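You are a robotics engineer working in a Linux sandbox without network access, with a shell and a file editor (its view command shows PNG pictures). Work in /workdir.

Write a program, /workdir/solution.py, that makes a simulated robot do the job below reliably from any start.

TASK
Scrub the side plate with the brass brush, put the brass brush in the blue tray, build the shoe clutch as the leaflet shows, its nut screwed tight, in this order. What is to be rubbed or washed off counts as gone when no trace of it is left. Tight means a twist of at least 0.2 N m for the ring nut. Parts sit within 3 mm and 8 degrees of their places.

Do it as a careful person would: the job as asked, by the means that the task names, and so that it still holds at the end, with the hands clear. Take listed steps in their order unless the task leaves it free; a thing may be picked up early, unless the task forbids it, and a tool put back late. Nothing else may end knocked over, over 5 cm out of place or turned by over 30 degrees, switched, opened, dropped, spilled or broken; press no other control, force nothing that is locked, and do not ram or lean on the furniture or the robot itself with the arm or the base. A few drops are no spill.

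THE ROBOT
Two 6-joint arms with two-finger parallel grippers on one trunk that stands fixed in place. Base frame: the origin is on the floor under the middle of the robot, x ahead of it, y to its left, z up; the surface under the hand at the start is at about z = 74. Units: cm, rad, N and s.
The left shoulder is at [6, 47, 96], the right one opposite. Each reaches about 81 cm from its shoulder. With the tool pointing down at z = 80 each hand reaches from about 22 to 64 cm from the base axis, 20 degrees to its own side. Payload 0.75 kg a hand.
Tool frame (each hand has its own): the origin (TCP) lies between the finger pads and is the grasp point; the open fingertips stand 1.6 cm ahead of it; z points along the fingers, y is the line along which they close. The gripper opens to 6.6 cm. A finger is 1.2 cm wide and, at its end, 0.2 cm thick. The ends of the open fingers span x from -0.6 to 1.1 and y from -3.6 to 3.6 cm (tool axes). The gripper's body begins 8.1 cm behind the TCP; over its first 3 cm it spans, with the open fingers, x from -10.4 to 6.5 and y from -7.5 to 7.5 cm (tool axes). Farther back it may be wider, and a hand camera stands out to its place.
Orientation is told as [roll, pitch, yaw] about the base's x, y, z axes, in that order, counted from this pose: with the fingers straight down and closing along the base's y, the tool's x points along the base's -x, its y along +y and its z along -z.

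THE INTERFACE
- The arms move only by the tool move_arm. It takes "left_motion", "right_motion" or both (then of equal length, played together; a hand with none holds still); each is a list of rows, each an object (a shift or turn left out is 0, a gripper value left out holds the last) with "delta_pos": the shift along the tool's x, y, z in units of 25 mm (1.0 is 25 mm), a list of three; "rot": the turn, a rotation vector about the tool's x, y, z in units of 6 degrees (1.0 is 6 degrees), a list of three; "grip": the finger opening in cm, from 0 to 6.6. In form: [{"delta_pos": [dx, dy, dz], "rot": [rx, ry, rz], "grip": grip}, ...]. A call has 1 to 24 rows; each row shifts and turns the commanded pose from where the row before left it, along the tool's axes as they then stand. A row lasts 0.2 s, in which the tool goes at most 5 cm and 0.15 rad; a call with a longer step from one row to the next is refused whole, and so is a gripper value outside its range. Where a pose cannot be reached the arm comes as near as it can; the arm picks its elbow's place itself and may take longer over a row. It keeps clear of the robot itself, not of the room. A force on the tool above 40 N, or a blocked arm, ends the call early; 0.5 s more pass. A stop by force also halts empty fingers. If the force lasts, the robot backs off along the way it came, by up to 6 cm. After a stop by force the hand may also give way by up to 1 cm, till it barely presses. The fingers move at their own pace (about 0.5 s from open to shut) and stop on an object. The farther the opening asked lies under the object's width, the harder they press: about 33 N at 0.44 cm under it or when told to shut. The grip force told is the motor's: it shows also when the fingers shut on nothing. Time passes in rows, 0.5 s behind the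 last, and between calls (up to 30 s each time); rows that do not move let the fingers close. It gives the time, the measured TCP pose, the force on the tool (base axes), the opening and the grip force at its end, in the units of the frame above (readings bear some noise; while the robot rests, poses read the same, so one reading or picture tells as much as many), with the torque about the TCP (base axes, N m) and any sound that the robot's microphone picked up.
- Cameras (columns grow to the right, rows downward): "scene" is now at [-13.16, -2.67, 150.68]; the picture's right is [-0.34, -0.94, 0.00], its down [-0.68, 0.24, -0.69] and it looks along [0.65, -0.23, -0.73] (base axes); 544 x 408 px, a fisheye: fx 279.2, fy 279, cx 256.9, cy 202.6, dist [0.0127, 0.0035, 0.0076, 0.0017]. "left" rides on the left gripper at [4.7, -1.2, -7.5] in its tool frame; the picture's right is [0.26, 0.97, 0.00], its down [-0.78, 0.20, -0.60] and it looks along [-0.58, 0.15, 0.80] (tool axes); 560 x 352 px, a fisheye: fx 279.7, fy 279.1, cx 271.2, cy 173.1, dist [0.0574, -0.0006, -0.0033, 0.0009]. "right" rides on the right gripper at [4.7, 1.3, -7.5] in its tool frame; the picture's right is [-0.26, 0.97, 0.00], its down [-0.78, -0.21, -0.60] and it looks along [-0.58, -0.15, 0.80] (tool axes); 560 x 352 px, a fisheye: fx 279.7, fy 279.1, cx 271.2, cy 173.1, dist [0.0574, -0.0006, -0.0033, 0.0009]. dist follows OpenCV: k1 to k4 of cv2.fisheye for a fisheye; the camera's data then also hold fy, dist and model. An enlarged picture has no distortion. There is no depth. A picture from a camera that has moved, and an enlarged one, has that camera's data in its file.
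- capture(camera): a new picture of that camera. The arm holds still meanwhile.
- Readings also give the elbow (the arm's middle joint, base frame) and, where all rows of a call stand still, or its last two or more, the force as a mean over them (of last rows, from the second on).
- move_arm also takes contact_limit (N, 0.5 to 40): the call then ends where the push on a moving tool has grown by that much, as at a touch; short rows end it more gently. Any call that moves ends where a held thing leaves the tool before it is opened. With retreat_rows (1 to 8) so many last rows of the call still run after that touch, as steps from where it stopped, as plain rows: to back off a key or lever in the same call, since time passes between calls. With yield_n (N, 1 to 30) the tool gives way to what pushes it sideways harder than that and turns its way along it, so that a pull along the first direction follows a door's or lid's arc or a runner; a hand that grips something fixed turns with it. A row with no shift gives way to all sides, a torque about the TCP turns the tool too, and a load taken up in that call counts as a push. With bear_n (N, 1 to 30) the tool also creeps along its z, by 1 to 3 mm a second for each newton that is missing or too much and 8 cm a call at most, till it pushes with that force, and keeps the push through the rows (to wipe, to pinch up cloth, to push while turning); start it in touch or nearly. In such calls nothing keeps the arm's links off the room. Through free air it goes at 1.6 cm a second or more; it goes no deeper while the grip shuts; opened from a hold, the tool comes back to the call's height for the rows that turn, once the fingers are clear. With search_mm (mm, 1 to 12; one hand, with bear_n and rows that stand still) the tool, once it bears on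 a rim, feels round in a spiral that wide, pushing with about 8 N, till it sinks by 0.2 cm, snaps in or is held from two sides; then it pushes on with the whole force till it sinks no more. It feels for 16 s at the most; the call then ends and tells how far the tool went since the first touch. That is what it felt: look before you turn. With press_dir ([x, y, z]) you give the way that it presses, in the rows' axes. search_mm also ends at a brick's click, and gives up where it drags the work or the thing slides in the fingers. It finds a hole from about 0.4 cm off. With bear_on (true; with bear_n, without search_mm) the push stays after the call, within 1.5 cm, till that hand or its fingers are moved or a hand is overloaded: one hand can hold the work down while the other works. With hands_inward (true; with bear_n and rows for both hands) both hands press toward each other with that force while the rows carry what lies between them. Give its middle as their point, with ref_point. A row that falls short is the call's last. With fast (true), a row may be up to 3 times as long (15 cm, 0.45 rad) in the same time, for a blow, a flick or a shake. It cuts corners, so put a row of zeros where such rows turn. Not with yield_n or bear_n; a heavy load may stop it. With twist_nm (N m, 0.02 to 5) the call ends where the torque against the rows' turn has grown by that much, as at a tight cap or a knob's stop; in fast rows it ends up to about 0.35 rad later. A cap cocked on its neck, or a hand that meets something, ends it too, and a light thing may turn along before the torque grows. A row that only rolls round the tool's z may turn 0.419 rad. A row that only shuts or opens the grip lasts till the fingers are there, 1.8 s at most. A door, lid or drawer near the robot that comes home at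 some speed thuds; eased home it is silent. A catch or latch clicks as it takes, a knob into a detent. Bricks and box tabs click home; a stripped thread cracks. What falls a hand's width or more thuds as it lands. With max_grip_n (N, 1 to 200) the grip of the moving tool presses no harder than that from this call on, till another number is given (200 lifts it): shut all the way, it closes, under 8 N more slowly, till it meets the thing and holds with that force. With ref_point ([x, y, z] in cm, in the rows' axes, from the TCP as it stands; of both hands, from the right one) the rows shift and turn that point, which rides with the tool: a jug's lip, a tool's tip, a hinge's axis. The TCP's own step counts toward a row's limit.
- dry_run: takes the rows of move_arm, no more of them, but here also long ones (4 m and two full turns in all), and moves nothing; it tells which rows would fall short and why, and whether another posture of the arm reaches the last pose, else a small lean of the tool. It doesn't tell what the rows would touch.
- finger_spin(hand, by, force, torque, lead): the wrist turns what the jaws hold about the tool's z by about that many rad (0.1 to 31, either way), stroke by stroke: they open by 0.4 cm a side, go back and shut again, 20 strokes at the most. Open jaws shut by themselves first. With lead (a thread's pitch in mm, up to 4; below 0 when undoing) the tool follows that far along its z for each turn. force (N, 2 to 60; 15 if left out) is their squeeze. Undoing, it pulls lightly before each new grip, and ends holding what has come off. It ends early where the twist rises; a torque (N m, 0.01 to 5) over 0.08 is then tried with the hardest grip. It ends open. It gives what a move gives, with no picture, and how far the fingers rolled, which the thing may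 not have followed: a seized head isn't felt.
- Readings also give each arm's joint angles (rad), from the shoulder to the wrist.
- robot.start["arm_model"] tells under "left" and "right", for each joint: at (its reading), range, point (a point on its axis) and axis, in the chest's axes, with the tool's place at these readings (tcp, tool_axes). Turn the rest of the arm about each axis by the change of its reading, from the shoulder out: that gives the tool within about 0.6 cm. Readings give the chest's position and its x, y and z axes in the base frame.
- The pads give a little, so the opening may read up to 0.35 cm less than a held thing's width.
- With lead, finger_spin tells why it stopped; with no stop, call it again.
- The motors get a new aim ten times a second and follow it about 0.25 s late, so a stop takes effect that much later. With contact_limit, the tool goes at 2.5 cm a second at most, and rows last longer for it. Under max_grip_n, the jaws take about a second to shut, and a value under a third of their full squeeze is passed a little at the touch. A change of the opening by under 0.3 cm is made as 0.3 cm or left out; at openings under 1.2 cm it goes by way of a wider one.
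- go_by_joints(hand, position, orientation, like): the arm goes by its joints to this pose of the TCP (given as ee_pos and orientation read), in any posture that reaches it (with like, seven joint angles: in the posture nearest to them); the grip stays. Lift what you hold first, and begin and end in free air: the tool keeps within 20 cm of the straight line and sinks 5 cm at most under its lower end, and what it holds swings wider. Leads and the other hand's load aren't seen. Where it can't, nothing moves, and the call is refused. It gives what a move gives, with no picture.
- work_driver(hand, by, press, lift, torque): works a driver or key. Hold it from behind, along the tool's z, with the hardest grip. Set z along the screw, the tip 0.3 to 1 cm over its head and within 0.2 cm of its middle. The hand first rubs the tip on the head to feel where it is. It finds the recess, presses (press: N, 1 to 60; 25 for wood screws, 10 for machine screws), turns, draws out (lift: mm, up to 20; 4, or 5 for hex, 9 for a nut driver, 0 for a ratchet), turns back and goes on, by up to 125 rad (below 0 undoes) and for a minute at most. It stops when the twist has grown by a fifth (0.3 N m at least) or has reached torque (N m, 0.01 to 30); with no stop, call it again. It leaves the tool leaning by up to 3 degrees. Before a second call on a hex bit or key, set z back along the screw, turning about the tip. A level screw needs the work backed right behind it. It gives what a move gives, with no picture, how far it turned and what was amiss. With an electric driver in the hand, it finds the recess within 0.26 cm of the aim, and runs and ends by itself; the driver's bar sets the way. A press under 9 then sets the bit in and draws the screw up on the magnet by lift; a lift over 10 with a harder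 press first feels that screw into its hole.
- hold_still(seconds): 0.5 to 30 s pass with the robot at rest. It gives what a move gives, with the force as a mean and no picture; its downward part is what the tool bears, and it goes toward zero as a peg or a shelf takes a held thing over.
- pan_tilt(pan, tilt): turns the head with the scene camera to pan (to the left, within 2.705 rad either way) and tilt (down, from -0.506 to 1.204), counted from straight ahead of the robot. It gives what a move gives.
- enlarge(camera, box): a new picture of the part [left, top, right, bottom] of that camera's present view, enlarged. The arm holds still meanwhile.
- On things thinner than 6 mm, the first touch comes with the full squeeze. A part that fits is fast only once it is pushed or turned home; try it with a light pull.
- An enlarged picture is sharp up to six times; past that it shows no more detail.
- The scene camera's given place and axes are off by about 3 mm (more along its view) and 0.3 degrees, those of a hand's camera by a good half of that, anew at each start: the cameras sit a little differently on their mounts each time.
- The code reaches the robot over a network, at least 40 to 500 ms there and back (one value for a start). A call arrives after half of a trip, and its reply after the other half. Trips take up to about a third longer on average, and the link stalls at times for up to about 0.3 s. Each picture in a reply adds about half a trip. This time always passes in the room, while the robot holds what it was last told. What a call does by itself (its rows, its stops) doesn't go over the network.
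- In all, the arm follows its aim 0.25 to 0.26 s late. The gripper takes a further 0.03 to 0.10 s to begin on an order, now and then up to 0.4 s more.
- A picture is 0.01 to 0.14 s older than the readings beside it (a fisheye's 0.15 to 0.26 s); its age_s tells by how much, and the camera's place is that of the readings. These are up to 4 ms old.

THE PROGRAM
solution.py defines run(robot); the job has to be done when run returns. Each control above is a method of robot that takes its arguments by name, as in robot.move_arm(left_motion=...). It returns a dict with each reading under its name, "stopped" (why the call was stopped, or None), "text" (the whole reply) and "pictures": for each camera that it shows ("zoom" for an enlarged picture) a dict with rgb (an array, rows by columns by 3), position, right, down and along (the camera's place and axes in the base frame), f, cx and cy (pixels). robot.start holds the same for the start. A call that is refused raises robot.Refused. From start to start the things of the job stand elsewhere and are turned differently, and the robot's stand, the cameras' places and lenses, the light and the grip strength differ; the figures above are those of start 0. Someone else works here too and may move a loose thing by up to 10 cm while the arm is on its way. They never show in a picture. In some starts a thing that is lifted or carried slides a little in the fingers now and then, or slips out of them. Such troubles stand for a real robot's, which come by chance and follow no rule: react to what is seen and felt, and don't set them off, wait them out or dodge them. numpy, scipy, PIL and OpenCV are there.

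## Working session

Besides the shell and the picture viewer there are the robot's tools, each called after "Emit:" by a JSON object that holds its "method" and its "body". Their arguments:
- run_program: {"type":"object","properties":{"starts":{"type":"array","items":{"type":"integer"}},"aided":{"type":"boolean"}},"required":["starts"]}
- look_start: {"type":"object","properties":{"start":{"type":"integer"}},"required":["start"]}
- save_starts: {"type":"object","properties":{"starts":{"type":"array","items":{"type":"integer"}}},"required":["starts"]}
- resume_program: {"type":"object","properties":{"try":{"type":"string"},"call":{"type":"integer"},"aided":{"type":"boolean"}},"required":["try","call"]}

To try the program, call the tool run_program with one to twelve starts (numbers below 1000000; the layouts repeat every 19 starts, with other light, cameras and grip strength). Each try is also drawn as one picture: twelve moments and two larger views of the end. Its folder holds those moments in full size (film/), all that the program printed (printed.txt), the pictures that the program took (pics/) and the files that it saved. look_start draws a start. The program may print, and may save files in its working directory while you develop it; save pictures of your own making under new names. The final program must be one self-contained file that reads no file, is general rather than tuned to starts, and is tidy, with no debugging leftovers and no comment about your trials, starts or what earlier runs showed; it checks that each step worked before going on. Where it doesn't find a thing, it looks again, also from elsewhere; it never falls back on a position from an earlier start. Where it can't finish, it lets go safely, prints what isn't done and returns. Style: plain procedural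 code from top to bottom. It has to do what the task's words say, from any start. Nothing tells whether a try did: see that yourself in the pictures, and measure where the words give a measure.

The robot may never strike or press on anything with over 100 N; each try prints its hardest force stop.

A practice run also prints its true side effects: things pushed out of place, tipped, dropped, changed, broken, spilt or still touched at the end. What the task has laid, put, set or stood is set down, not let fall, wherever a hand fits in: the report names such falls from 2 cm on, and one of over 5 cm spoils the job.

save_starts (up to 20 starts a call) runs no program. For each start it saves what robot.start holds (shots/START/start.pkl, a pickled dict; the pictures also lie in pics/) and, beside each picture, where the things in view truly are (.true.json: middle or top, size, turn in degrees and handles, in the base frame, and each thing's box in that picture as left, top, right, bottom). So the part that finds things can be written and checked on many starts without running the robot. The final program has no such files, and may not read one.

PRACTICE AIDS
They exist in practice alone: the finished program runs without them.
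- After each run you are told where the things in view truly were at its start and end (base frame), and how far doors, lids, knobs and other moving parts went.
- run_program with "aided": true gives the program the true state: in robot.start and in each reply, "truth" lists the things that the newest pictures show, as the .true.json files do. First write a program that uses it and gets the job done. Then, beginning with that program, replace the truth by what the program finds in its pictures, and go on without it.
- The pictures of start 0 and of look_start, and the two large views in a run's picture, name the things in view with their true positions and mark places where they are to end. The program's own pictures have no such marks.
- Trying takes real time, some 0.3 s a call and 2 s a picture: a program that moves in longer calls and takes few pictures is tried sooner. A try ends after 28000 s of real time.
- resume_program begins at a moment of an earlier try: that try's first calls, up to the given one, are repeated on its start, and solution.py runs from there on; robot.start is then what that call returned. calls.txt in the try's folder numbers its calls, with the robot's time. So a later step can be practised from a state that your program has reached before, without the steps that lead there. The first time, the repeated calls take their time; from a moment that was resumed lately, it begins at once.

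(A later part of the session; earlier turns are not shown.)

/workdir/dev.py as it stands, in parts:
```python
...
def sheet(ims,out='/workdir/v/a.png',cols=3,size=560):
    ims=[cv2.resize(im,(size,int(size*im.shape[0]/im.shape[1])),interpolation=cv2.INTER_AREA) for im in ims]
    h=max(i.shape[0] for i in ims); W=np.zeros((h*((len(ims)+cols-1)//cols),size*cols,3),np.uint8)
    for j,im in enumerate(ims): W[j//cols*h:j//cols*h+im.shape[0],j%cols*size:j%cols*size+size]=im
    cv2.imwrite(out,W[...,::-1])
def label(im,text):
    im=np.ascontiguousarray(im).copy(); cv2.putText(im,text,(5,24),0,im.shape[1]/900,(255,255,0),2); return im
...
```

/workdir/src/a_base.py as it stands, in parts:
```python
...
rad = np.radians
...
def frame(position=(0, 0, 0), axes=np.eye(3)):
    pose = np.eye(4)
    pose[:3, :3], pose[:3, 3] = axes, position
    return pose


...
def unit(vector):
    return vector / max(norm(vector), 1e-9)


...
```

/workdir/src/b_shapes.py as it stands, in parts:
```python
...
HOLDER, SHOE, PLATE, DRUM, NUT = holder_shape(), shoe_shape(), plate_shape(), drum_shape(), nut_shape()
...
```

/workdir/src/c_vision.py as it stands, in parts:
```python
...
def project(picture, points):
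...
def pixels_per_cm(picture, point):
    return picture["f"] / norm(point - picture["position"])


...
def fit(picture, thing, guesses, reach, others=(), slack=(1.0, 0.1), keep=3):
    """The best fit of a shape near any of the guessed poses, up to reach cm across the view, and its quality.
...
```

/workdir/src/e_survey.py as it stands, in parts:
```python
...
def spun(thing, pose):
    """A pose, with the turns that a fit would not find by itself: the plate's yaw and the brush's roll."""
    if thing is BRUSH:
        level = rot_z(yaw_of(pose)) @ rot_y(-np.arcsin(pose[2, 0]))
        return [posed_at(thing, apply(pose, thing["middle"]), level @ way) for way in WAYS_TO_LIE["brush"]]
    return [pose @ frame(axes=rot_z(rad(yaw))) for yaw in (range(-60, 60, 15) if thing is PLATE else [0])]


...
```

Emit:
{"method": "run_program", "body": {"starts": [145,146,147,148,149,150,151,152,153,154,155,156], "aided": false}}

```text
start 145: the program ran to its end; ended at 1102 s after 570 calls; force stops 0; side effects: none; picture: runs/022_start145/film.png
truly, at the start (base frame, cm): brass brush middle [39.0, -2.5, 76.0], turned -106.0 degrees; side plate middle [38.0, 17.6, 76.7], turned -90.0 degrees; tin top [53.1, 25.2, 75.6], turned -90.0 degrees; clutch shoe middle [47.5, -10.6, 75.9], turned -38.0 degrees; clutch shoe middle [46.6, -24.4, 75.4], turned 50.0 degrees; clutch shoe middle [32.5, -17.2, 75.9], turned -95.0 degrees; clutch drum middle [58.7, -13.9, 77.6], turned -173.0 degrees; ring nut middle [32.5, 23.9, 75.8], turned -77.0 degrees; shoe clutch board middle [47.8, 3.0, 75.4], turned -90.0 degrees; drive plate on its holder middle [53.3, 3.0, 80.1], turned -90.0 degrees; blue tray middle [53.1, 25.2, 76.1], turned -90.0 degrees
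truly, at the end (base frame, cm): brass brush middle [53.6, 25.0, 76.7], turned 180.0 degrees; side plate middle [53.2, 3.1, 80.1], turned 0.0 degrees; tin top [53.1, 25.2, 75.6], turned -90.0 degrees; clutch shoe middle [53.6, 0.1, 79.2], turned -120.0 degrees; clutch shoe middle [50.4, 4.3, 79.2], turned 119.0 degrees; clutch shoe middle [55.7, 4.9, 79.2], turned 0.0 degrees; clutch drum middle [53.2, 3.1, 81.0], turned 157.0 degrees; ring nut middle [53.2, 3.0, 84.0], turned -37.0 degrees; blue tray middle [53.1, 25.2, 76.1], turned -90.0 degrees
The job is done.

start 146: the program ran to its end; ended at 908 s after 564 calls; force stops 0; side effects: none; picture: runs/022_start146/film.png
truly, at the start (base frame, cm): brass brush middle [34.0, 3.3, 76.8], turned -122.0 degrees; side plate middle [38.0, 17.6, 76.7], turned -90.0 degrees; tin top [53.1, 25.2, 75.6], turned -90.0 degrees; clutch shoe middle [32.5, -14.2, 75.9], turned -73.0 degrees; clutch shoe middle [42.1, -18.2, 75.9], turned -38.0 degrees; clutch shoe middle [31.5, -23.8, 75.5], turned 14.0 degrees; clutch drum middle [57.5, -16.2, 77.6], turned -90.0 degrees; ring nut middle [57.6, -7.5, 75.8], turned -175.0 degrees; shoe clutch board middle [47.8, 3.0, 75.4], turned -90.0 degrees; blue tray middle [53.1, 25.2, 76.1], turned -90.0 degrees; drive plate on its holder middle [53.3, 3.0, 80.1], turned -90.0 degrees
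truly, at the end (base frame, cm): brass brush middle [53.2, 24.9, 76.7], turned 179.0 degrees; side plate middle [53.4, 3.1, 80.1], turned -121.0 degrees; tin top [53.1, 25.2, 75.6], turned -90.0 degrees; clutch shoe middle [55.8, 4.9, 79.2], turned -1.0 degrees; clutch shoe middle [53.7, 0.1, 79.2], turned -120.0 degrees; clutch shoe middle [50.5, 4.3, 79.2], turned 119.0 degrees; clutch drum middle [53.4, 3.1, 81.0], turned -128.0 degrees; ring nut middle [53.3, 3.0, 84.0], turned 143.0 degrees; blue tray middle [53.1, 25.2, 76.1], turned -90.0 degrees; orange washing basket middle [62.1, 44.0, 78.2], turned -92.0 degrees; blue work shirt middle [64.4, 44.7, 78.8], its own corners (two of the hem, then the upper outer ends) [[63.8, 54.2, 74.8], [66.3, 43.6, 74.6], [51.6, 53.0, 75.6], [70.6, 51.5, 74.5]], the middle of its top edge [60.8, 33.7, 74.8], 12% lying open
Trouble: the shoe 2 is not where it was seen
Trouble: the plate has slipped out of the left hand
The job is done.

start 147: the program ran to its end; ended at 949 s after 587 calls; force stops 0; side effects: none; picture: runs/022_start147/film.png
truly, at the start (base frame, cm): brass brush middle [36.6, -9.5, 76.3], turned -53.0 degrees; side plate middle [38.0, 12.6, 76.7], turned -90.0 degrees; tin top [53.1, 20.2, 75.6], turned -90.0 degrees; clutch shoe middle [47.6, -15.5, 75.9], turned -38.0 degrees; clutch shoe middle [41.0, -28.8, 75.7], turned 81.0 degrees; clutch shoe middle [32.1, -22.4, 75.9], turned -78.0 degrees; clutch drum middle [57.5, -21.2, 77.6], turned -90.0 degrees; ring nut middle [30.4, 13.5, 75.4], turned -90.0 degrees; shoe clutch board middle [47.8, -2.0, 75.4], turned -90.0 degrees; drive plate on its holder middle [53.3, -2.0, 80.1], turned -90.0 degrees; blue tray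 middle [53.1, 20.2, 76.1], turned -90.0 degrees
truly, at the end (base frame, cm): brass brush middle [54.0, 20.1, 76.7], turned -179.0 degrees; side plate middle [53.4, -1.9, 80.1], turned -120.0 degrees; tin top [53.2, 20.2, 75.6], turned -90.0 degrees; clutch shoe middle [53.7, -5.0, 79.2], turned -119.0 degrees; clutch shoe middle [55.8, -0.1, 79.2], turned 0.0 degrees; clutch shoe middle [50.6, -0.8, 79.2], turned 119.0 degrees; clutch drum middle [53.4, -1.9, 81.0], turned -148.0 degrees; ring nut middle [53.4, -2.0, 84.0], turned 54.0 degrees; blue tray middle [53.2, 20.2, 76.1], turned -90.0 degrees
Not sure: the nut is down on the drum, but the twist was not felt to grow enough.
The job is done.

start 148: the program ran to its end; ended at 1119 s after 663 calls; force stops 0; side effects: none; picture: runs/022_start148/film.png
truly, at the start (base frame, cm): brass brush middle [41.5, 7.8, 76.8], turned -90.0 degrees; side plate middle [43.0, 27.6, 76.7], turned -90.0 degrees; tin top [58.1, 35.2, 75.6], turned -90.0 degrees; clutch shoe middle [52.6, -0.5, 75.9], turned -38.0 degrees; clutch shoe middle [50.1, -9.8, 75.9], turned 109.0 degrees; clutch shoe middle [40.0, -12.8, 75.9], turned -71.0 degrees; clutch drum middle [62.5, -6.2, 77.6], turned -90.0 degrees; ring nut middle [56.2, 28.5, 75.8], turned 108.0 degrees; shoe clutch board middle [52.8, 13.0, 75.4], turned -90.0 degrees; drive plate on its holder middle [58.3, 13.0, 80.1], turned -90.0 degrees; blue tray middle [58.1, 35.2, 76.1], turned -90.0 degrees
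truly, at the end (base frame, cm): brass brush middle [58.8, 35.1, 76.7], turned -1.0 degrees; side plate middle [58.3, 12.9, 80.1], turned -121.0 degrees; tin top [58.2, 35.2, 75.6], turned -90.0 degrees; clutch drum middle [58.3, 13.0, 81.0], turned -125.0 degrees; ring nut middle [58.3, 13.0, 84.0], turned 17.0 degrees; blue tray middle [58.2, 35.2, 76.1], turned -90.0 degrees
Trouble: the plate has slipped out of the left hand
Trouble: the fingers do not get around the plate
Trouble: the plate has slipped out of the left hand
The job is done.

start 149: the program ran to its end; ended at 848 s after 581 calls; force stops 0; side effects: none; picture: runs/022_start149/film.png
truly, at the start (base frame, cm): brass brush middle [37.3, 1.0, 76.8], turned -90.0 degrees; side plate middle [38.0, 17.6, 76.7], turned -90.0 degrees; tin top [53.1, 25.2, 75.6], turned -90.0 degrees; clutch shoe middle [46.4, -19.7, 75.9], turned 24.0 degrees; clutch shoe middle [31.0, 3.7, 75.6], turned -19.0 degrees; clutch shoe middle [38.0, -17.8, 75.9], turned -159.0 degrees; clutch drum middle [57.5, -16.2, 77.6], turned -90.0 degrees; ring nut middle [58.7, 15.9, 75.8], turned -139.0 degrees; shoe clutch board middle [47.8, 3.0, 75.4], turned -90.0 degrees; blue tray middle [53.1, 25.2, 76.1], turned -90.0 degrees; drive plate on its holder middle [53.3, 3.0, 80.1], turned -90.0 degrees
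truly, at the end (base frame, cm): brass brush middle [53.6, 24.9, 76.7], turned 179.0 degrees; side plate middle [53.4, 3.0, 80.1], turned -120.0 degrees; tin top [53.2, 25.2, 75.6], turned -90.0 degrees; clutch shoe middle [50.6, 4.2, 79.2], turned 119.0 degrees; clutch shoe middle [53.8, 0.0, 79.2], turned -120.0 degrees; clutch shoe middle [55.8, 4.9, 79.2], turned 0.0 degrees; clutch drum middle [53.4, 3.0, 81.0], turned -16.0 degrees; ring nut middle [53.4, 3.0, 84.0], turned -133.0 degrees; blue tray middle [53.2, 25.2, 76.1], turned -90.0 degrees
The job is done.

start 150: the program ran to its end; ended at 1168 s after 899 calls; force stops 1, the hardest at 40 N; side effects: none; picture: runs/022_start150/film.png
truly, at the start (base frame, cm): brass brush middle [43.2, -1.4, 76.8], turned -45.0 degrees; side plate middle [43.0, 12.6, 76.7], turned -90.0 degrees; tin top [58.1, 20.2, 75.6], turned -90.0 degrees; clutch shoe middle [43.2, -14.5, 75.9], turned 149.0 degrees; clutch shoe middle [50.9, -29.2, 75.6], turned -15.0 degrees; clutch shoe middle [36.8, -25.1, 75.9], turned -146.0 degrees; clutch drum middle [62.5, -21.2, 77.6], turned -90.0 degrees; ring nut middle [51.8, 8.9, 75.8], turned -160.0 degrees; shoe clutch board middle [52.8, -2.0, 75.4], turned -90.0 degrees
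truly, at the end (base frame, cm): brass brush middle [60.3, 20.3, 76.7], turned 179.0 degrees; side plate middle [58.4, -2.2, 80.1], turned 120.0 degrees; tin top [59.8, 20.2, 75.6], turned -91.0 degrees; clutch shoe middle [60.8, -0.4, 79.2], turned 0.0 degrees; clutch drum middle [58.4, -2.2, 81.0], turned -22.0 degrees; ring nut middle [58.4, -2.2, 84.0], turned 128.0 degrees
Trouble: the brush has slipped out of the left hand
Trouble: the plate is not where it was seen
Trouble: the plate is not where it was seen
Trouble: the plate is not where it was seen
Trouble: the plate is not where it was seen
The job is done.

start 151: the program ran to its end; ended at 841 s after 599 calls; force stops 0; side effects: none; picture: runs/022_start151/film.png
truly, at the start (base frame, cm): brass brush middle [37.7, -3.9, 75.9], turned -52.0 degrees; side plate middle [43.0, 17.6, 76.7], turned -90.0 degrees; tin top [58.1, 25.2, 75.6], turned -90.0 degrees; clutch shoe middle [52.0, -9.0, 75.9], turned 177.0 degrees; clutch shoe middle [49.9, -24.8, 75.4], turned 16.0 degrees; clutch shoe middle [41.7, -24.1, 75.6], turned 98.0 degrees; clutch drum middle [62.5, -16.2, 77.6], turned -90.0 degrees; ring nut middle [51.6, 16.0, 75.8], turned 109.0 degrees; shoe clutch board middle [52.8, 3.0, 75.4], turned -90.0 degrees; drive plate on its holder middle [58.3, 3.0, 80.1], turned -90.0 degrees; blue tray middle [58.1, 25.2, 76.1], turned -90.0 degrees
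truly, at the end (base frame, cm): brass brush middle [58.6, 25.3, 76.7], turned -180.0 degrees; side plate middle [58.3, 3.0, 80.1], turned -120.0 degrees; tin top [58.2, 25.2, 75.6], turned -90.0 degrees; clutch shoe middle [55.4, 4.2, 79.2], turned 119.0 degrees; clutch shoe middle [60.7, 4.9, 79.2], turned 0.0 degrees; clutch drum middle [58.3, 3.0, 81.0], turned -15.0 degrees; ring nut middle [58.3, 3.0, 84.0], turned 36.0 degrees; blue tray middle [58.2, 25.2, 76.1], turned -90.0 degrees
Trouble: the nut is not where it was seen
The job is done.

start 152: the program ran to its end; ended at 1113 s after 621 calls; force stops 0; side effects: none; picture: runs/022_start152/film.png
truly, at the start (base frame, cm): brass brush middle [30.7, -2.0, 75.5], turned -101.0 degrees; side plate middle [38.0, 17.6, 76.7], turned -90.0 degrees; tin top [53.1, 25.2, 75.6], turned -90.0 degrees; clutch shoe middle [60.7, -9.2, 75.9], turned 40.0 degrees; clutch shoe middle [42.0, -18.3, 75.9], turned -38.0 degrees; clutch shoe middle [30.1, -15.4, 75.4], turned -69.0 degrees; clutch drum middle [57.9, -22.4, 77.6], turned 81.0 degrees; ring nut middle [35.8, 9.4, 75.8], turned -102.0 degrees; shoe clutch board middle [47.8, 3.0, 75.4], turned -90.0 degrees; blue tray middle [53.1, 25.2, 76.1], turned -90.0 degrees; drive plate on its holder middle [53.3, 3.0, 80.1], turned -90.0 degrees
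truly, at the end (base frame, cm): brass brush middle [52.7, 25.0, 76.7], turned 0.0 degrees; side plate middle [53.4, 3.1, 80.1], turned 0.0 degrees; tin top [53.0, 25.2, 75.6], turned -90.0 degrees; clutch shoe middle [53.7, 0.1, 79.2], turned -120.0 degrees; clutch shoe middle [55.8, 4.9, 79.2], turned 0.0 degrees; clutch drum middle [53.3, 3.1, 81.0], turned 15.0 degrees; ring nut middle [53.4, 3.1, 84.0], turned -67.0 degrees; blue tray middle [53.0, 25.2, 76.1], turned -90.0 degrees
The job is done.

start 153: the program ran to its end; ended at 922 s after 570 calls; force stops 0; side effects: none; picture: runs/022_start153/film.png
truly, at the start (base frame, cm): brass brush middle [37.3, 1.4, 76.9], turned -26.0 degrees; side plate middle [38.0, 12.6, 76.7], turned -90.0 degrees; tin top [53.1, 20.2, 75.6], turned -90.0 degrees; clutch shoe middle [57.2, -15.9, 75.9], turned 37.0 degrees; clutch shoe middle [39.7, -9.6, 75.9], turned 172.0 degrees; clutch shoe middle [30.6, -28.3, 75.5], turned -50.0 degrees; clutch drum middle [43.3, -29.9, 77.3], turned 163.0 degrees; ring nut middle [52.3, 8.1, 75.8], turned 89.0 degrees; shoe clutch board middle [47.8, -2.0, 75.4], turned -90.0 degrees; blue tray middle [53.1, 20.2, 76.1], turned -90.0 degrees; drive plate on its holder middle [53.3, -2.0, 80.1], turned -90.0 degrees
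truly, at the end (base frame, cm): brass brush middle [53.7, 19.8, 76.7], turned 179.0 degrees; side plate middle [53.4, -2.1, 80.1], turned -120.0 degrees; tin top [53.2, 20.1, 75.6], turned -90.0 degrees; clutch shoe middle [53.8, -5.2, 79.2], turned -120.0 degrees; clutch shoe middle [55.8, -0.3, 79.2], turned 1.0 degrees; clutch drum middle [53.4, -2.1, 81.0], turned -134.0 degrees; ring nut middle [53.4, -2.1, 84.0], turned 18.0 degrees; blue tray middle [53.2, 20.1, 76.1], turned -90.0 degrees
Trouble: the shoe 3 has slipped out of the right hand
Trouble: the right arm did not get through: out of reach
Trouble: the nut is not where it was seen
Trouble: the nut is not where it was seen
The job is done.

start 154: the program ran to its end; ended at 860 s after 572 calls; force stops 0; side effects: none; picture: runs/022_start154/film.png
truly, at the start (base frame, cm): brass brush middle [29.9, -2.7, 75.5], turned -60.0 degrees; side plate middle [38.0, 17.6, 76.7], turned -90.0 degrees; tin top [53.1, 25.2, 75.6], turned -90.0 degrees; clutch shoe middle [47.5, -10.6, 75.9], turned -38.0 degrees; clutch shoe middle [43.3, -22.2, 75.9], turned -164.0 degrees; clutch shoe middle [35.0, -16.0, 75.9], turned -38.0 degrees; clutch drum middle [57.5, -16.2, 77.6], turned -90.0 degrees; ring nut middle [57.4, 13.5, 75.8], turned -22.0 degrees; shoe clutch board middle [47.8, 3.0, 75.4], turned -90.0 degrees; drive plate on its holder middle [53.3, 3.0, 80.1], turned -90.0 degrees; blue tray middle [53.1, 25.2, 76.1], turned -90.0 degrees
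truly, at the end (base frame, cm): brass brush middle [54.0, 25.1, 76.7], turned -180.0 degrees; side plate middle [53.3, 3.1, 80.1], turned -120.0 degrees; tin top [53.2, 25.2, 75.6], turned -90.0 degrees; clutch shoe middle [53.8, 0.1, 79.2], turned -120.0 degrees; clutch shoe middle [55.8, 5.0, 79.2], turned 0.0 degrees; clutch shoe middle [50.5, 4.3, 79.2], turned 119.0 degrees; clutch drum middle [53.4, 3.1, 81.0], turned -48.0 degrees; ring nut middle [53.4, 3.1, 84.0], turned -6.0 degrees; blue tray middle [53.2, 25.2, 76.1], turned -90.0 degrees
The job is done.

start 155: the program ran to its end; ended at 892 s after 591 calls; force stops 2, the hardest at 40 N; side effects: none; picture: runs/022_start155/film.png
truly, at the start (base frame, cm): brass brush middle [37.3, 6.0, 76.8], turned -90.0 degrees; side plate middle [38.0, 22.6, 76.7], turned -90.0 degrees; tin top [53.1, 30.2, 75.6], turned -90.0 degrees; clutch shoe middle [47.6, -5.5, 75.9], turned -38.0 degrees; clutch shoe middle [39.7, -19.2, 75.7], turned 131.0 degrees; clutch shoe middle [31.0, -14.1, 75.7], turned 91.0 degrees; clutch drum middle [56.6, -17.8, 77.6], turned 160.0 degrees; ring nut middle [59.7, -2.2, 75.8], turned -174.0 degrees; blue tray middle [53.1, 30.2, 76.1], turned -90.0 degrees; shoe clutch board middle [47.8, 8.0, 75.4], turned -90.0 degrees; drive plate on its holder middle [53.3, 8.0, 80.1], turned -90.0 degrees
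truly, at the end (base frame, cm): brass brush middle [53.2, 30.0, 76.7], turned 0.0 degrees; side plate middle [53.4, 8.1, 80.1], turned 0.0 degrees; tin top [53.2, 30.2, 75.6], turned -90.0 degrees; clutch shoe middle [50.6, 9.2, 79.2], turned 119.0 degrees; clutch shoe middle [53.8, 5.0, 79.2], turned -120.0 degrees; clutch shoe middle [55.8, 9.9, 79.2], turned 0.0 degrees; clutch drum middle [53.4, 8.0, 81.0], turned -91.0 degrees; ring nut middle [53.4, 8.0, 84.0], turned 158.0 degrees; blue tray middle [53.2, 30.2, 76.1], turned -90.0 degrees
The job is done.

start 156: the program ran to its end; ended at 1112 s after 620 calls; force stops 0; side effects: none; picture: runs/022_start156/film.png
truly, at the start (base frame, cm): brass brush middle [37.9, -20.2, 75.5], turned -85.0 degrees; side plate middle [38.0, 17.6, 76.7], turned -90.0 degrees; tin top [53.1, 25.2, 75.6], turned -90.0 degrees; clutch shoe middle [44.6, -8.3, 75.9], turned -104.0 degrees; clutch shoe middle [44.9, -19.7, 75.9], turned -112.0 degrees; clutch shoe middle [31.0, -20.2, 75.6], turned 115.0 degrees; clutch drum middle [57.5, -16.2, 77.6], turned -90.0 degrees; ring nut middle [32.5, -0.7, 75.8], turned 97.0 degrees; shoe clutch board middle [47.8, 3.0, 75.4], turned -90.0 degrees; drive plate on its holder middle [53.3, 3.0, 80.1], turned -90.0 degrees; blue tray middle [53.1, 25.2, 76.1], turned -90.0 degrees
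truly, at the end (base frame, cm): brass brush middle [53.6, 24.8, 76.7], turned 179.0 degrees; side plate middle [53.3, 3.0, 80.1], turned 0.0 degrees; tin top [53.2, 25.1, 75.6], turned -90.0 degrees; clutch shoe middle [53.7, 0.0, 79.2], turned -120.0 degrees; clutch shoe middle [55.7, 4.8, 79.2], turned 0.0 degrees; clutch shoe middle [50.5, 4.1, 79.2], turned 119.0 degrees; clutch drum middle [53.4, 3.0, 81.0], turned -75.0 degrees; ring nut middle [53.3, 3.0, 84.0], turned 39.0 degrees; blue tray middle [53.2, 25.1, 76.1], turned -90.0 degrees
Trouble: the shoe 3 has slipped out of the right hand
Trouble: the nut has slipped out of the left hand
The job is done.
```

```bash
cd /workdir; ls runs/022_start145 runs/022_start145/pics | head -30; ls runs/022_start145/pics | wc -l; cat runs/022_start145/pics/$(ls runs/022_start145/pics | grep json | sed -n 5p); echo; head -20 runs/022_start145/calls.txt; cat dev.py | head -40
```

```text
runs/022_start145:
calls.txt
film
film.png
pics
printed.txt
solution.py

runs/022_start145/pics:
000_left.json
000_left.png
000_right.json
000_right.png
000_scene.json
000_scene.png
005_scene.json
005_scene.png
006_zoom.json
006_zoom.png
007_zoom.json
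007_zoom.png
008_zoom.json
008_zoom.png
009_zoom.json
009_zoom.png
010_zoom.json
010_zoom.png
011_zoom.json
011_zoom.png
013_zoom.json
450
{"position": [-13.16, 0.22, 149.99], "right": [0.0287, -0.9996, 0.0], "down": [-0.7843, -0.0225, -0.62], "along": [0.6197, 0.0178, -0.7846], "f": 527.5, "cx": 260.3, "cy": 261.9, "age_s": 0.248}
1 2.8 s move_arm
2 6.2 s move_arm
3 7.8 s pan_tilt
4 8.3 s capture
5 9.0 s enlarge
6 9.8 s enlarge
7 10.8 s enlarge
8 11.6 s enlarge
9 12.5 s enlarge
10 15.4 s enlarge
11 16.2 s enlarge
12 18.1 s enlarge
13 25.3 s move_arm
14 25.8 s enlarge
15 28.1 s move_arm
16 28.6 s enlarge
17 30.6 s move_arm
18 31.1 s enlarge
19 32.7 s move_arm
20 33.2 s enlarge
import glob,pickle,sys,time
for f in sorted(glob.glob('/workdir/'+__import__('os').environ.get('SRC','src')+'/[a-y]_*.py')): exec(compile(open(f).read(),f,'exec'))
def overlay(pic,items,k=1.5,others=()):
    im=cv2.resize(np.ascontiguousarray(pic['rgb']),None,fx=k,fy=k,interpolation=cv2.INTER_CUBIC)
    for j,(thing,pose) in enumerate(items):
        E=visible_edges(pic,thing,pose,[x for i,x in enumerate(items) if i!=j]+list(others))
        for u in project(pic,apply(pose,E[:,:3])): cv2.circle(im,(int((u[0]+.5)*k*8-4),int((u[1]+.5)*k*8-4)),8,[(0,255,0),(255,255,0),(0,255,255),(255,0,255)][j%4],-1,cv2.LINE_AA,3)
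    return im
def sheet(ims,out='/workdir/v/a.png',cols=3,size=560):
    ims=[cv2.resize(im,(size,int(size*im.shape[0]/im.shape[1])),interpolation=cv2.INTER_AREA) for im in ims]
    h=max(i.shape[0] for i in ims); W=np.zeros((h*((len(ims)+cols-1)//cols),size*cols,3),np.uint8)
    for j,im in enumerate(ims): W[j//cols*h:j//cols*h+im.shape[0],j%cols*size:j%cols*size+size]=im
    cv2.imwrite(out,W[...,::-1])
def label(im,text):
    im=np.ascontiguousarray(im).copy(); cv2.putText(im,text,(5,24),0,im.shape[1]/900,(255,255,0),2); return im
def rpose(r,h): return frame(r[h+'_ee_pos'],Rotation.from_euler('xyz',r[h+'_orientation']).as_matrix()@TOOL_DOWN)
np.set_printoptions(precision=2,suppress=True,linewidth=160)
def looks(run):
    L={}; f=open(f'/workdir/runs/{run}/looks.pkl','rb')
    while True:
        try: r=pickle.load(f)
        except EOFError: break
        if 'pic' in r:
            r['pic']['rgb']=cv2.imdecode(r['pic']['jpg'],1); r['fits']=[]; r['pic'].update({'mask':r['pic']['mask']>0} if 'mask' in r['pic'] else {}); L[r['n']]=r
        elif r['fit'] in L: L[r['fit']]['fits'].append((r['name'],camera_pose(L[r['fit']]['pic'])@r['pose'],r['q']))
    return L
SH=dict(holder=HOLDER,shoe=SHOE,plate=PLATE,drum=DRUM,nut=NUT,brush=BRUSH,tray=TRAY,board=BOARD,surroundings=surroundings_shape(frame((47.8,0,BOARD_Z))))
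def show(run,ns,cols=3,size=560,fits=True):
    L=looks(run); ims=[]
    for n in ns:
        r=L[n]; best={}
        for nm,p,q in r['fits']:
            if q>=best.get(nm,(0,0))[1]: best[nm]=(p,q)
        ims.append(label(overlay(r['pic'],[(SH[nm],p) for nm,(p,q) in best.items()] if fits else []),f"{n} "+" ".join(f"{nm} {q:.2f}" for nm,(p,q) in best.items())))
    sheet(ims,cols=cols,size=size)
```

```bash
cd /workdir && cat > t_final.py <<'EOF'
from dev import *
import json
STAND={145:(38,17.6),146:(38,17.6),147:(38,12.6),148:(43,27.6),149:(38,17.6),150:(43,12.6),151:(43,17.6),152:(38,17.6),153:(38,12.6),154:(38,17.6),155:(38,22.6),156:(38,17.6)}
def load(f):
    p={k:(np.array(v,float) if isinstance(v,list) else v) for k,v in json.load(open(f)).items()}
    p['rgb']=cv2.imread(f[:-4]+'png')[...,::-1].copy(); return p
def heads(s):
    for f in sorted(glob.glob(f'runs/022_start{s}/pics/*_zoom.json')):
        j=json.load(open(f))
        if j['position'][2]>140: yield f,j
if __name__=='__main__':
    first,last=[],[]
    for s,(x,y) in STAND.items():
        P=np.array([x,y,76.7]); found=[]
        for f,j in heads(s):
            d=unit(P-np.array(j['position']))
            if j['f']>1400 and d@np.array(j['along'])>np.cos(rad(1.5)):
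                p=load(f); pose,q=fit(p,PLATE,spun(PLATE,frame(P)),1.5,(),(0.5,0.5,0.1,0.02,0.02,0.1))
                if q>0.45: found.append((f,p,pose))
        for out,(f,p,pose) in ((first,found[0]),(last,found[-1])):
            c=project(p,pose[:3,3]).astype(int); h=int(5.4*pixels_per_cm(p,P)); im=p['rgb'][max(c[1]-h,0):c[1]+h,max(c[0]-h,0):c[0]+h]
            out.append(label(cv2.resize(im,(500,500),interpolation=cv2.INTER_CUBIC),f"{s} call {f.split('/')[-1][:3]}"))
    sheet(last,cols=4,size=380); sheet(first,out='/workdir/v/b.png',cols=6,size=200)
EOF
python3 t_final.py
```

```text
Traceback (most recent call last):
  File "/workdir/t_final.py", line 20, in <module>
    for out,(f,p,pose) in ((first,found[0]),(last,found[-1])):
                                  ~~~~~^^^
IndexError: list index out of range
```

View /workdir/v/a.png

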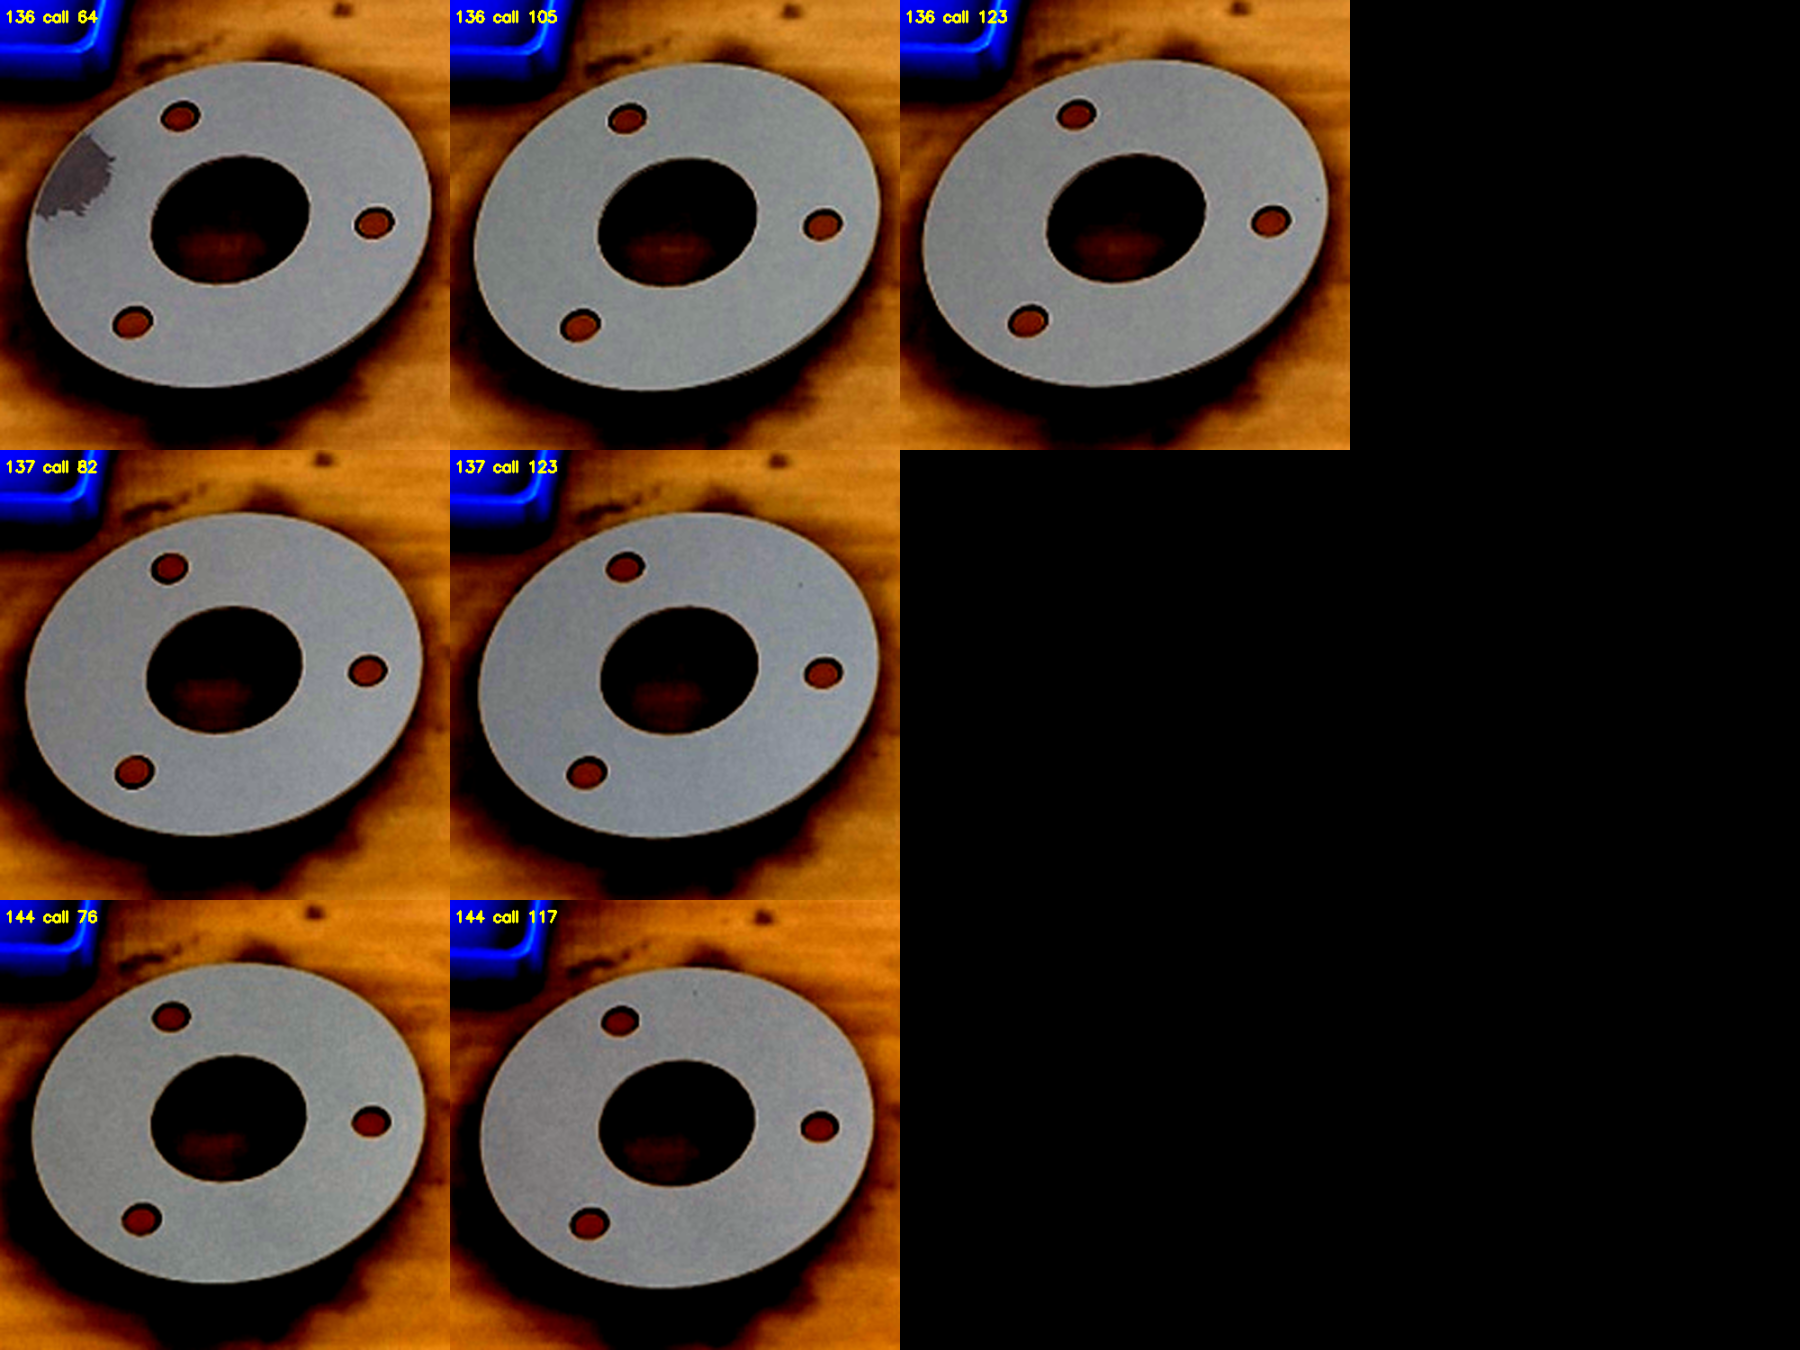

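View /workdir/v/b.png

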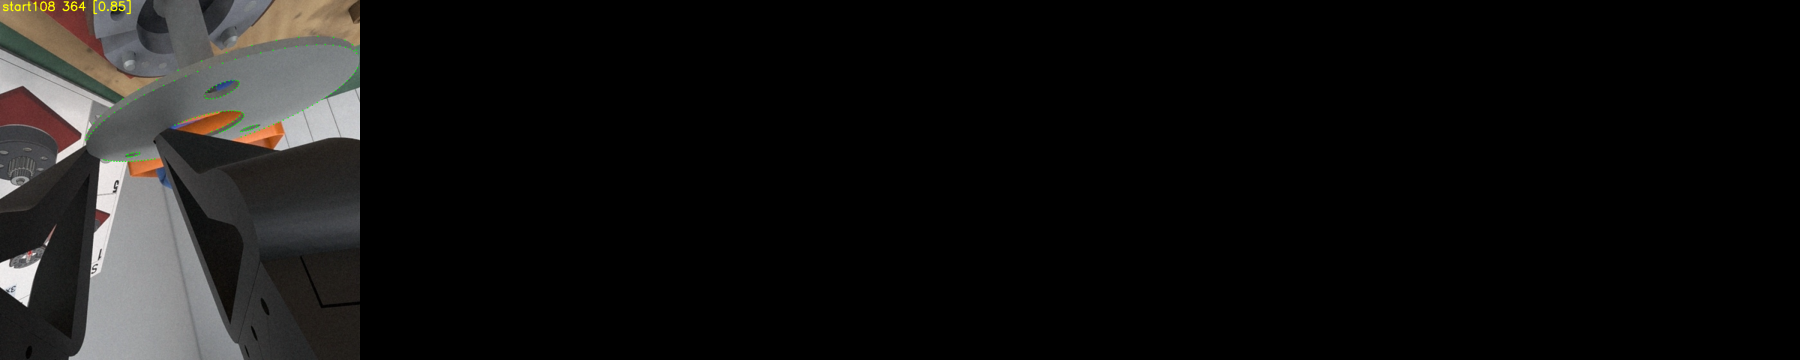

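```bash
cd /workdir; cmp solution.py sol_clean_022.py && echo same; cat t_final.py; ls runs | tail -14; ls runs/022_start145 | head; ls runs/022_start145/pics | wc -l
```

```text
same
from dev import *
import json
STAND={145:(38,17.6),146:(38,17.6),147:(38,12.6),148:(43,27.6),149:(38,17.6),150:(43,12.6),151:(43,17.6),152:(38,17.6),153:(38,12.6),154:(38,17.6),155:(38,22.6),156:(38,17.6)}
def load(f):
    p={k:(np.array(v,float) if isinstance(v,list) else v) for k,v in json.load(open(f)).items()}
    p['rgb']=cv2.imread(f[:-4]+'png')[...,::-1].copy(); return p
def heads(s):
    for f in sorted(glob.glob(f'runs/022_start{s}/pics/*_zoom.json')):
        j=json.load(open(f))
        if j['position'][2]>140: yield f,j
if __name__=='__main__':
    first,last=[],[]
    for s,(x,y) in STAND.items():
        P=np.array([x,y,76.7]); found=[]
        for f,j in heads(s):
            d=unit(P-np.array(j['position']))
            if j['f']>1400 and d@np.array(j['along'])>np.cos(rad(1.5)):
                p=load(f); pose,q=fit(p,PLATE,spun(PLATE,frame(P)),1.5,(),(0.5,0.5,0.1,0.02,0.02,0.1))
                if q>0.45: found.append((f,p,pose))
        for out,(f,p,pose) in ((first,found[0]),(last,found[-1])):
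            c=project(p,pose[:3,3]).astype(int); h=int(5.4*pixels_per_cm(p,P)); im=p['rgb'][max(c[1]-h,0):c[1]+h,max(c[0]-h,0):c[0]+h]
            out.append(label(cv2.resize(im,(500,500),interpolation=cv2.INTER_CUBIC),f"{s} call {f.split('/')[-1][:3]}"))
    sheet(last,cols=4,size=380); sheet(first,out='/workdir/v/b.png',cols=6,size=200)
020_start144
021_start144
022_start145
022_start146
022_start147
022_start148
022_start149
022_start150
022_start151
022_start152
022_start153
022_start154
022_start155
022_start156
calls.txt
film
film.png
pics
printed.txt
solution.py
450
```

```bash
cd /workdir; cat runs/022_start145/printed.txt | head -60; echo; cat runs/022_start147/printed.txt | head -60; ls runs/022_start145/pics | head -80
```

```text
The job is done.

Not sure: the nut is down on the drum, but the twist was not felt to grow enough.
The job is done.
000_left.json
000_left.png
000_right.json
000_right.png
000_scene.json
000_scene.png
005_scene.json
005_scene.png
006_zoom.json
006_zoom.png
007_zoom.json
007_zoom.png
008_zoom.json
008_zoom.png
009_zoom.json
009_zoom.png
010_zoom.json
010_zoom.png
011_zoom.json
011_zoom.png
013_zoom.json
013_zoom.png
014_zoom.json
014_zoom.png
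017_zoom.json
017_zoom.png
019_zoom.json
019_zoom.png
022_zoom.json
022_zoom.png
024_zoom.json
024_zoom.png
028_zoom.json
028_zoom.png
032_zoom.json
032_zoom.png
035_zoom.json
035_zoom.png
037_zoom.json
037_zoom.png
040_zoom.json
040_zoom.png
042_zoom.json
042_zoom.png
049_zoom.json
049_zoom.png
053_zoom.json
053_zoom.png
056_zoom.json
056_zoom.png
064_zoom.json
064_zoom.png
072_zoom.json
072_zoom.png
080_zoom.json
080_zoom.png
087_zoom.json
087_zoom.png
095_zoom.json
095_zoom.png
103_zoom.json
103_zoom.png
106_zoom.json
106_zoom.png
109_zoom.json
109_zoom.png
116_zoom.json
116_zoom.png
123_zoom.json
123_zoom.png
131_zoom.json
131_zoom.png
138_zoom.json
138_zoom.png
145_zoom.json
145_zoom.png
153_zoom.json
153_zoom.png
156_zoom.json
156_zoom.png
```

```bash
cd /workdir; cat > t_final2.py <<'E'
from t_final import *
for s,(x,y) in STAND.items():
    P=np.array([x,y,76.7]); row=[]
    for f,j in heads(s):
        d=unit(P-np.array(j['position']))
        a=np.degrees(np.arccos(min(1,d@np.array(j['along']))))
        if a<6: row.append(f"{f.split('/')[-1][:3]}:f{j['f']:.0f},a{a:.1f}")
    print(s,' '.join(row))
E
python3 t_final2.py; grep -n "^def " solution.py | grep -i -E "rust|scrub|speck|clean"
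```

```text
145 
146 
147 
148 
149 
150 
151 
152 
153 
154 
155 
156 
1870:def rusty_sectors(robot):
1883:def scrub_sector(robot, hand, azimuth, yaw):
1898:def scrub_plate(robot):
```

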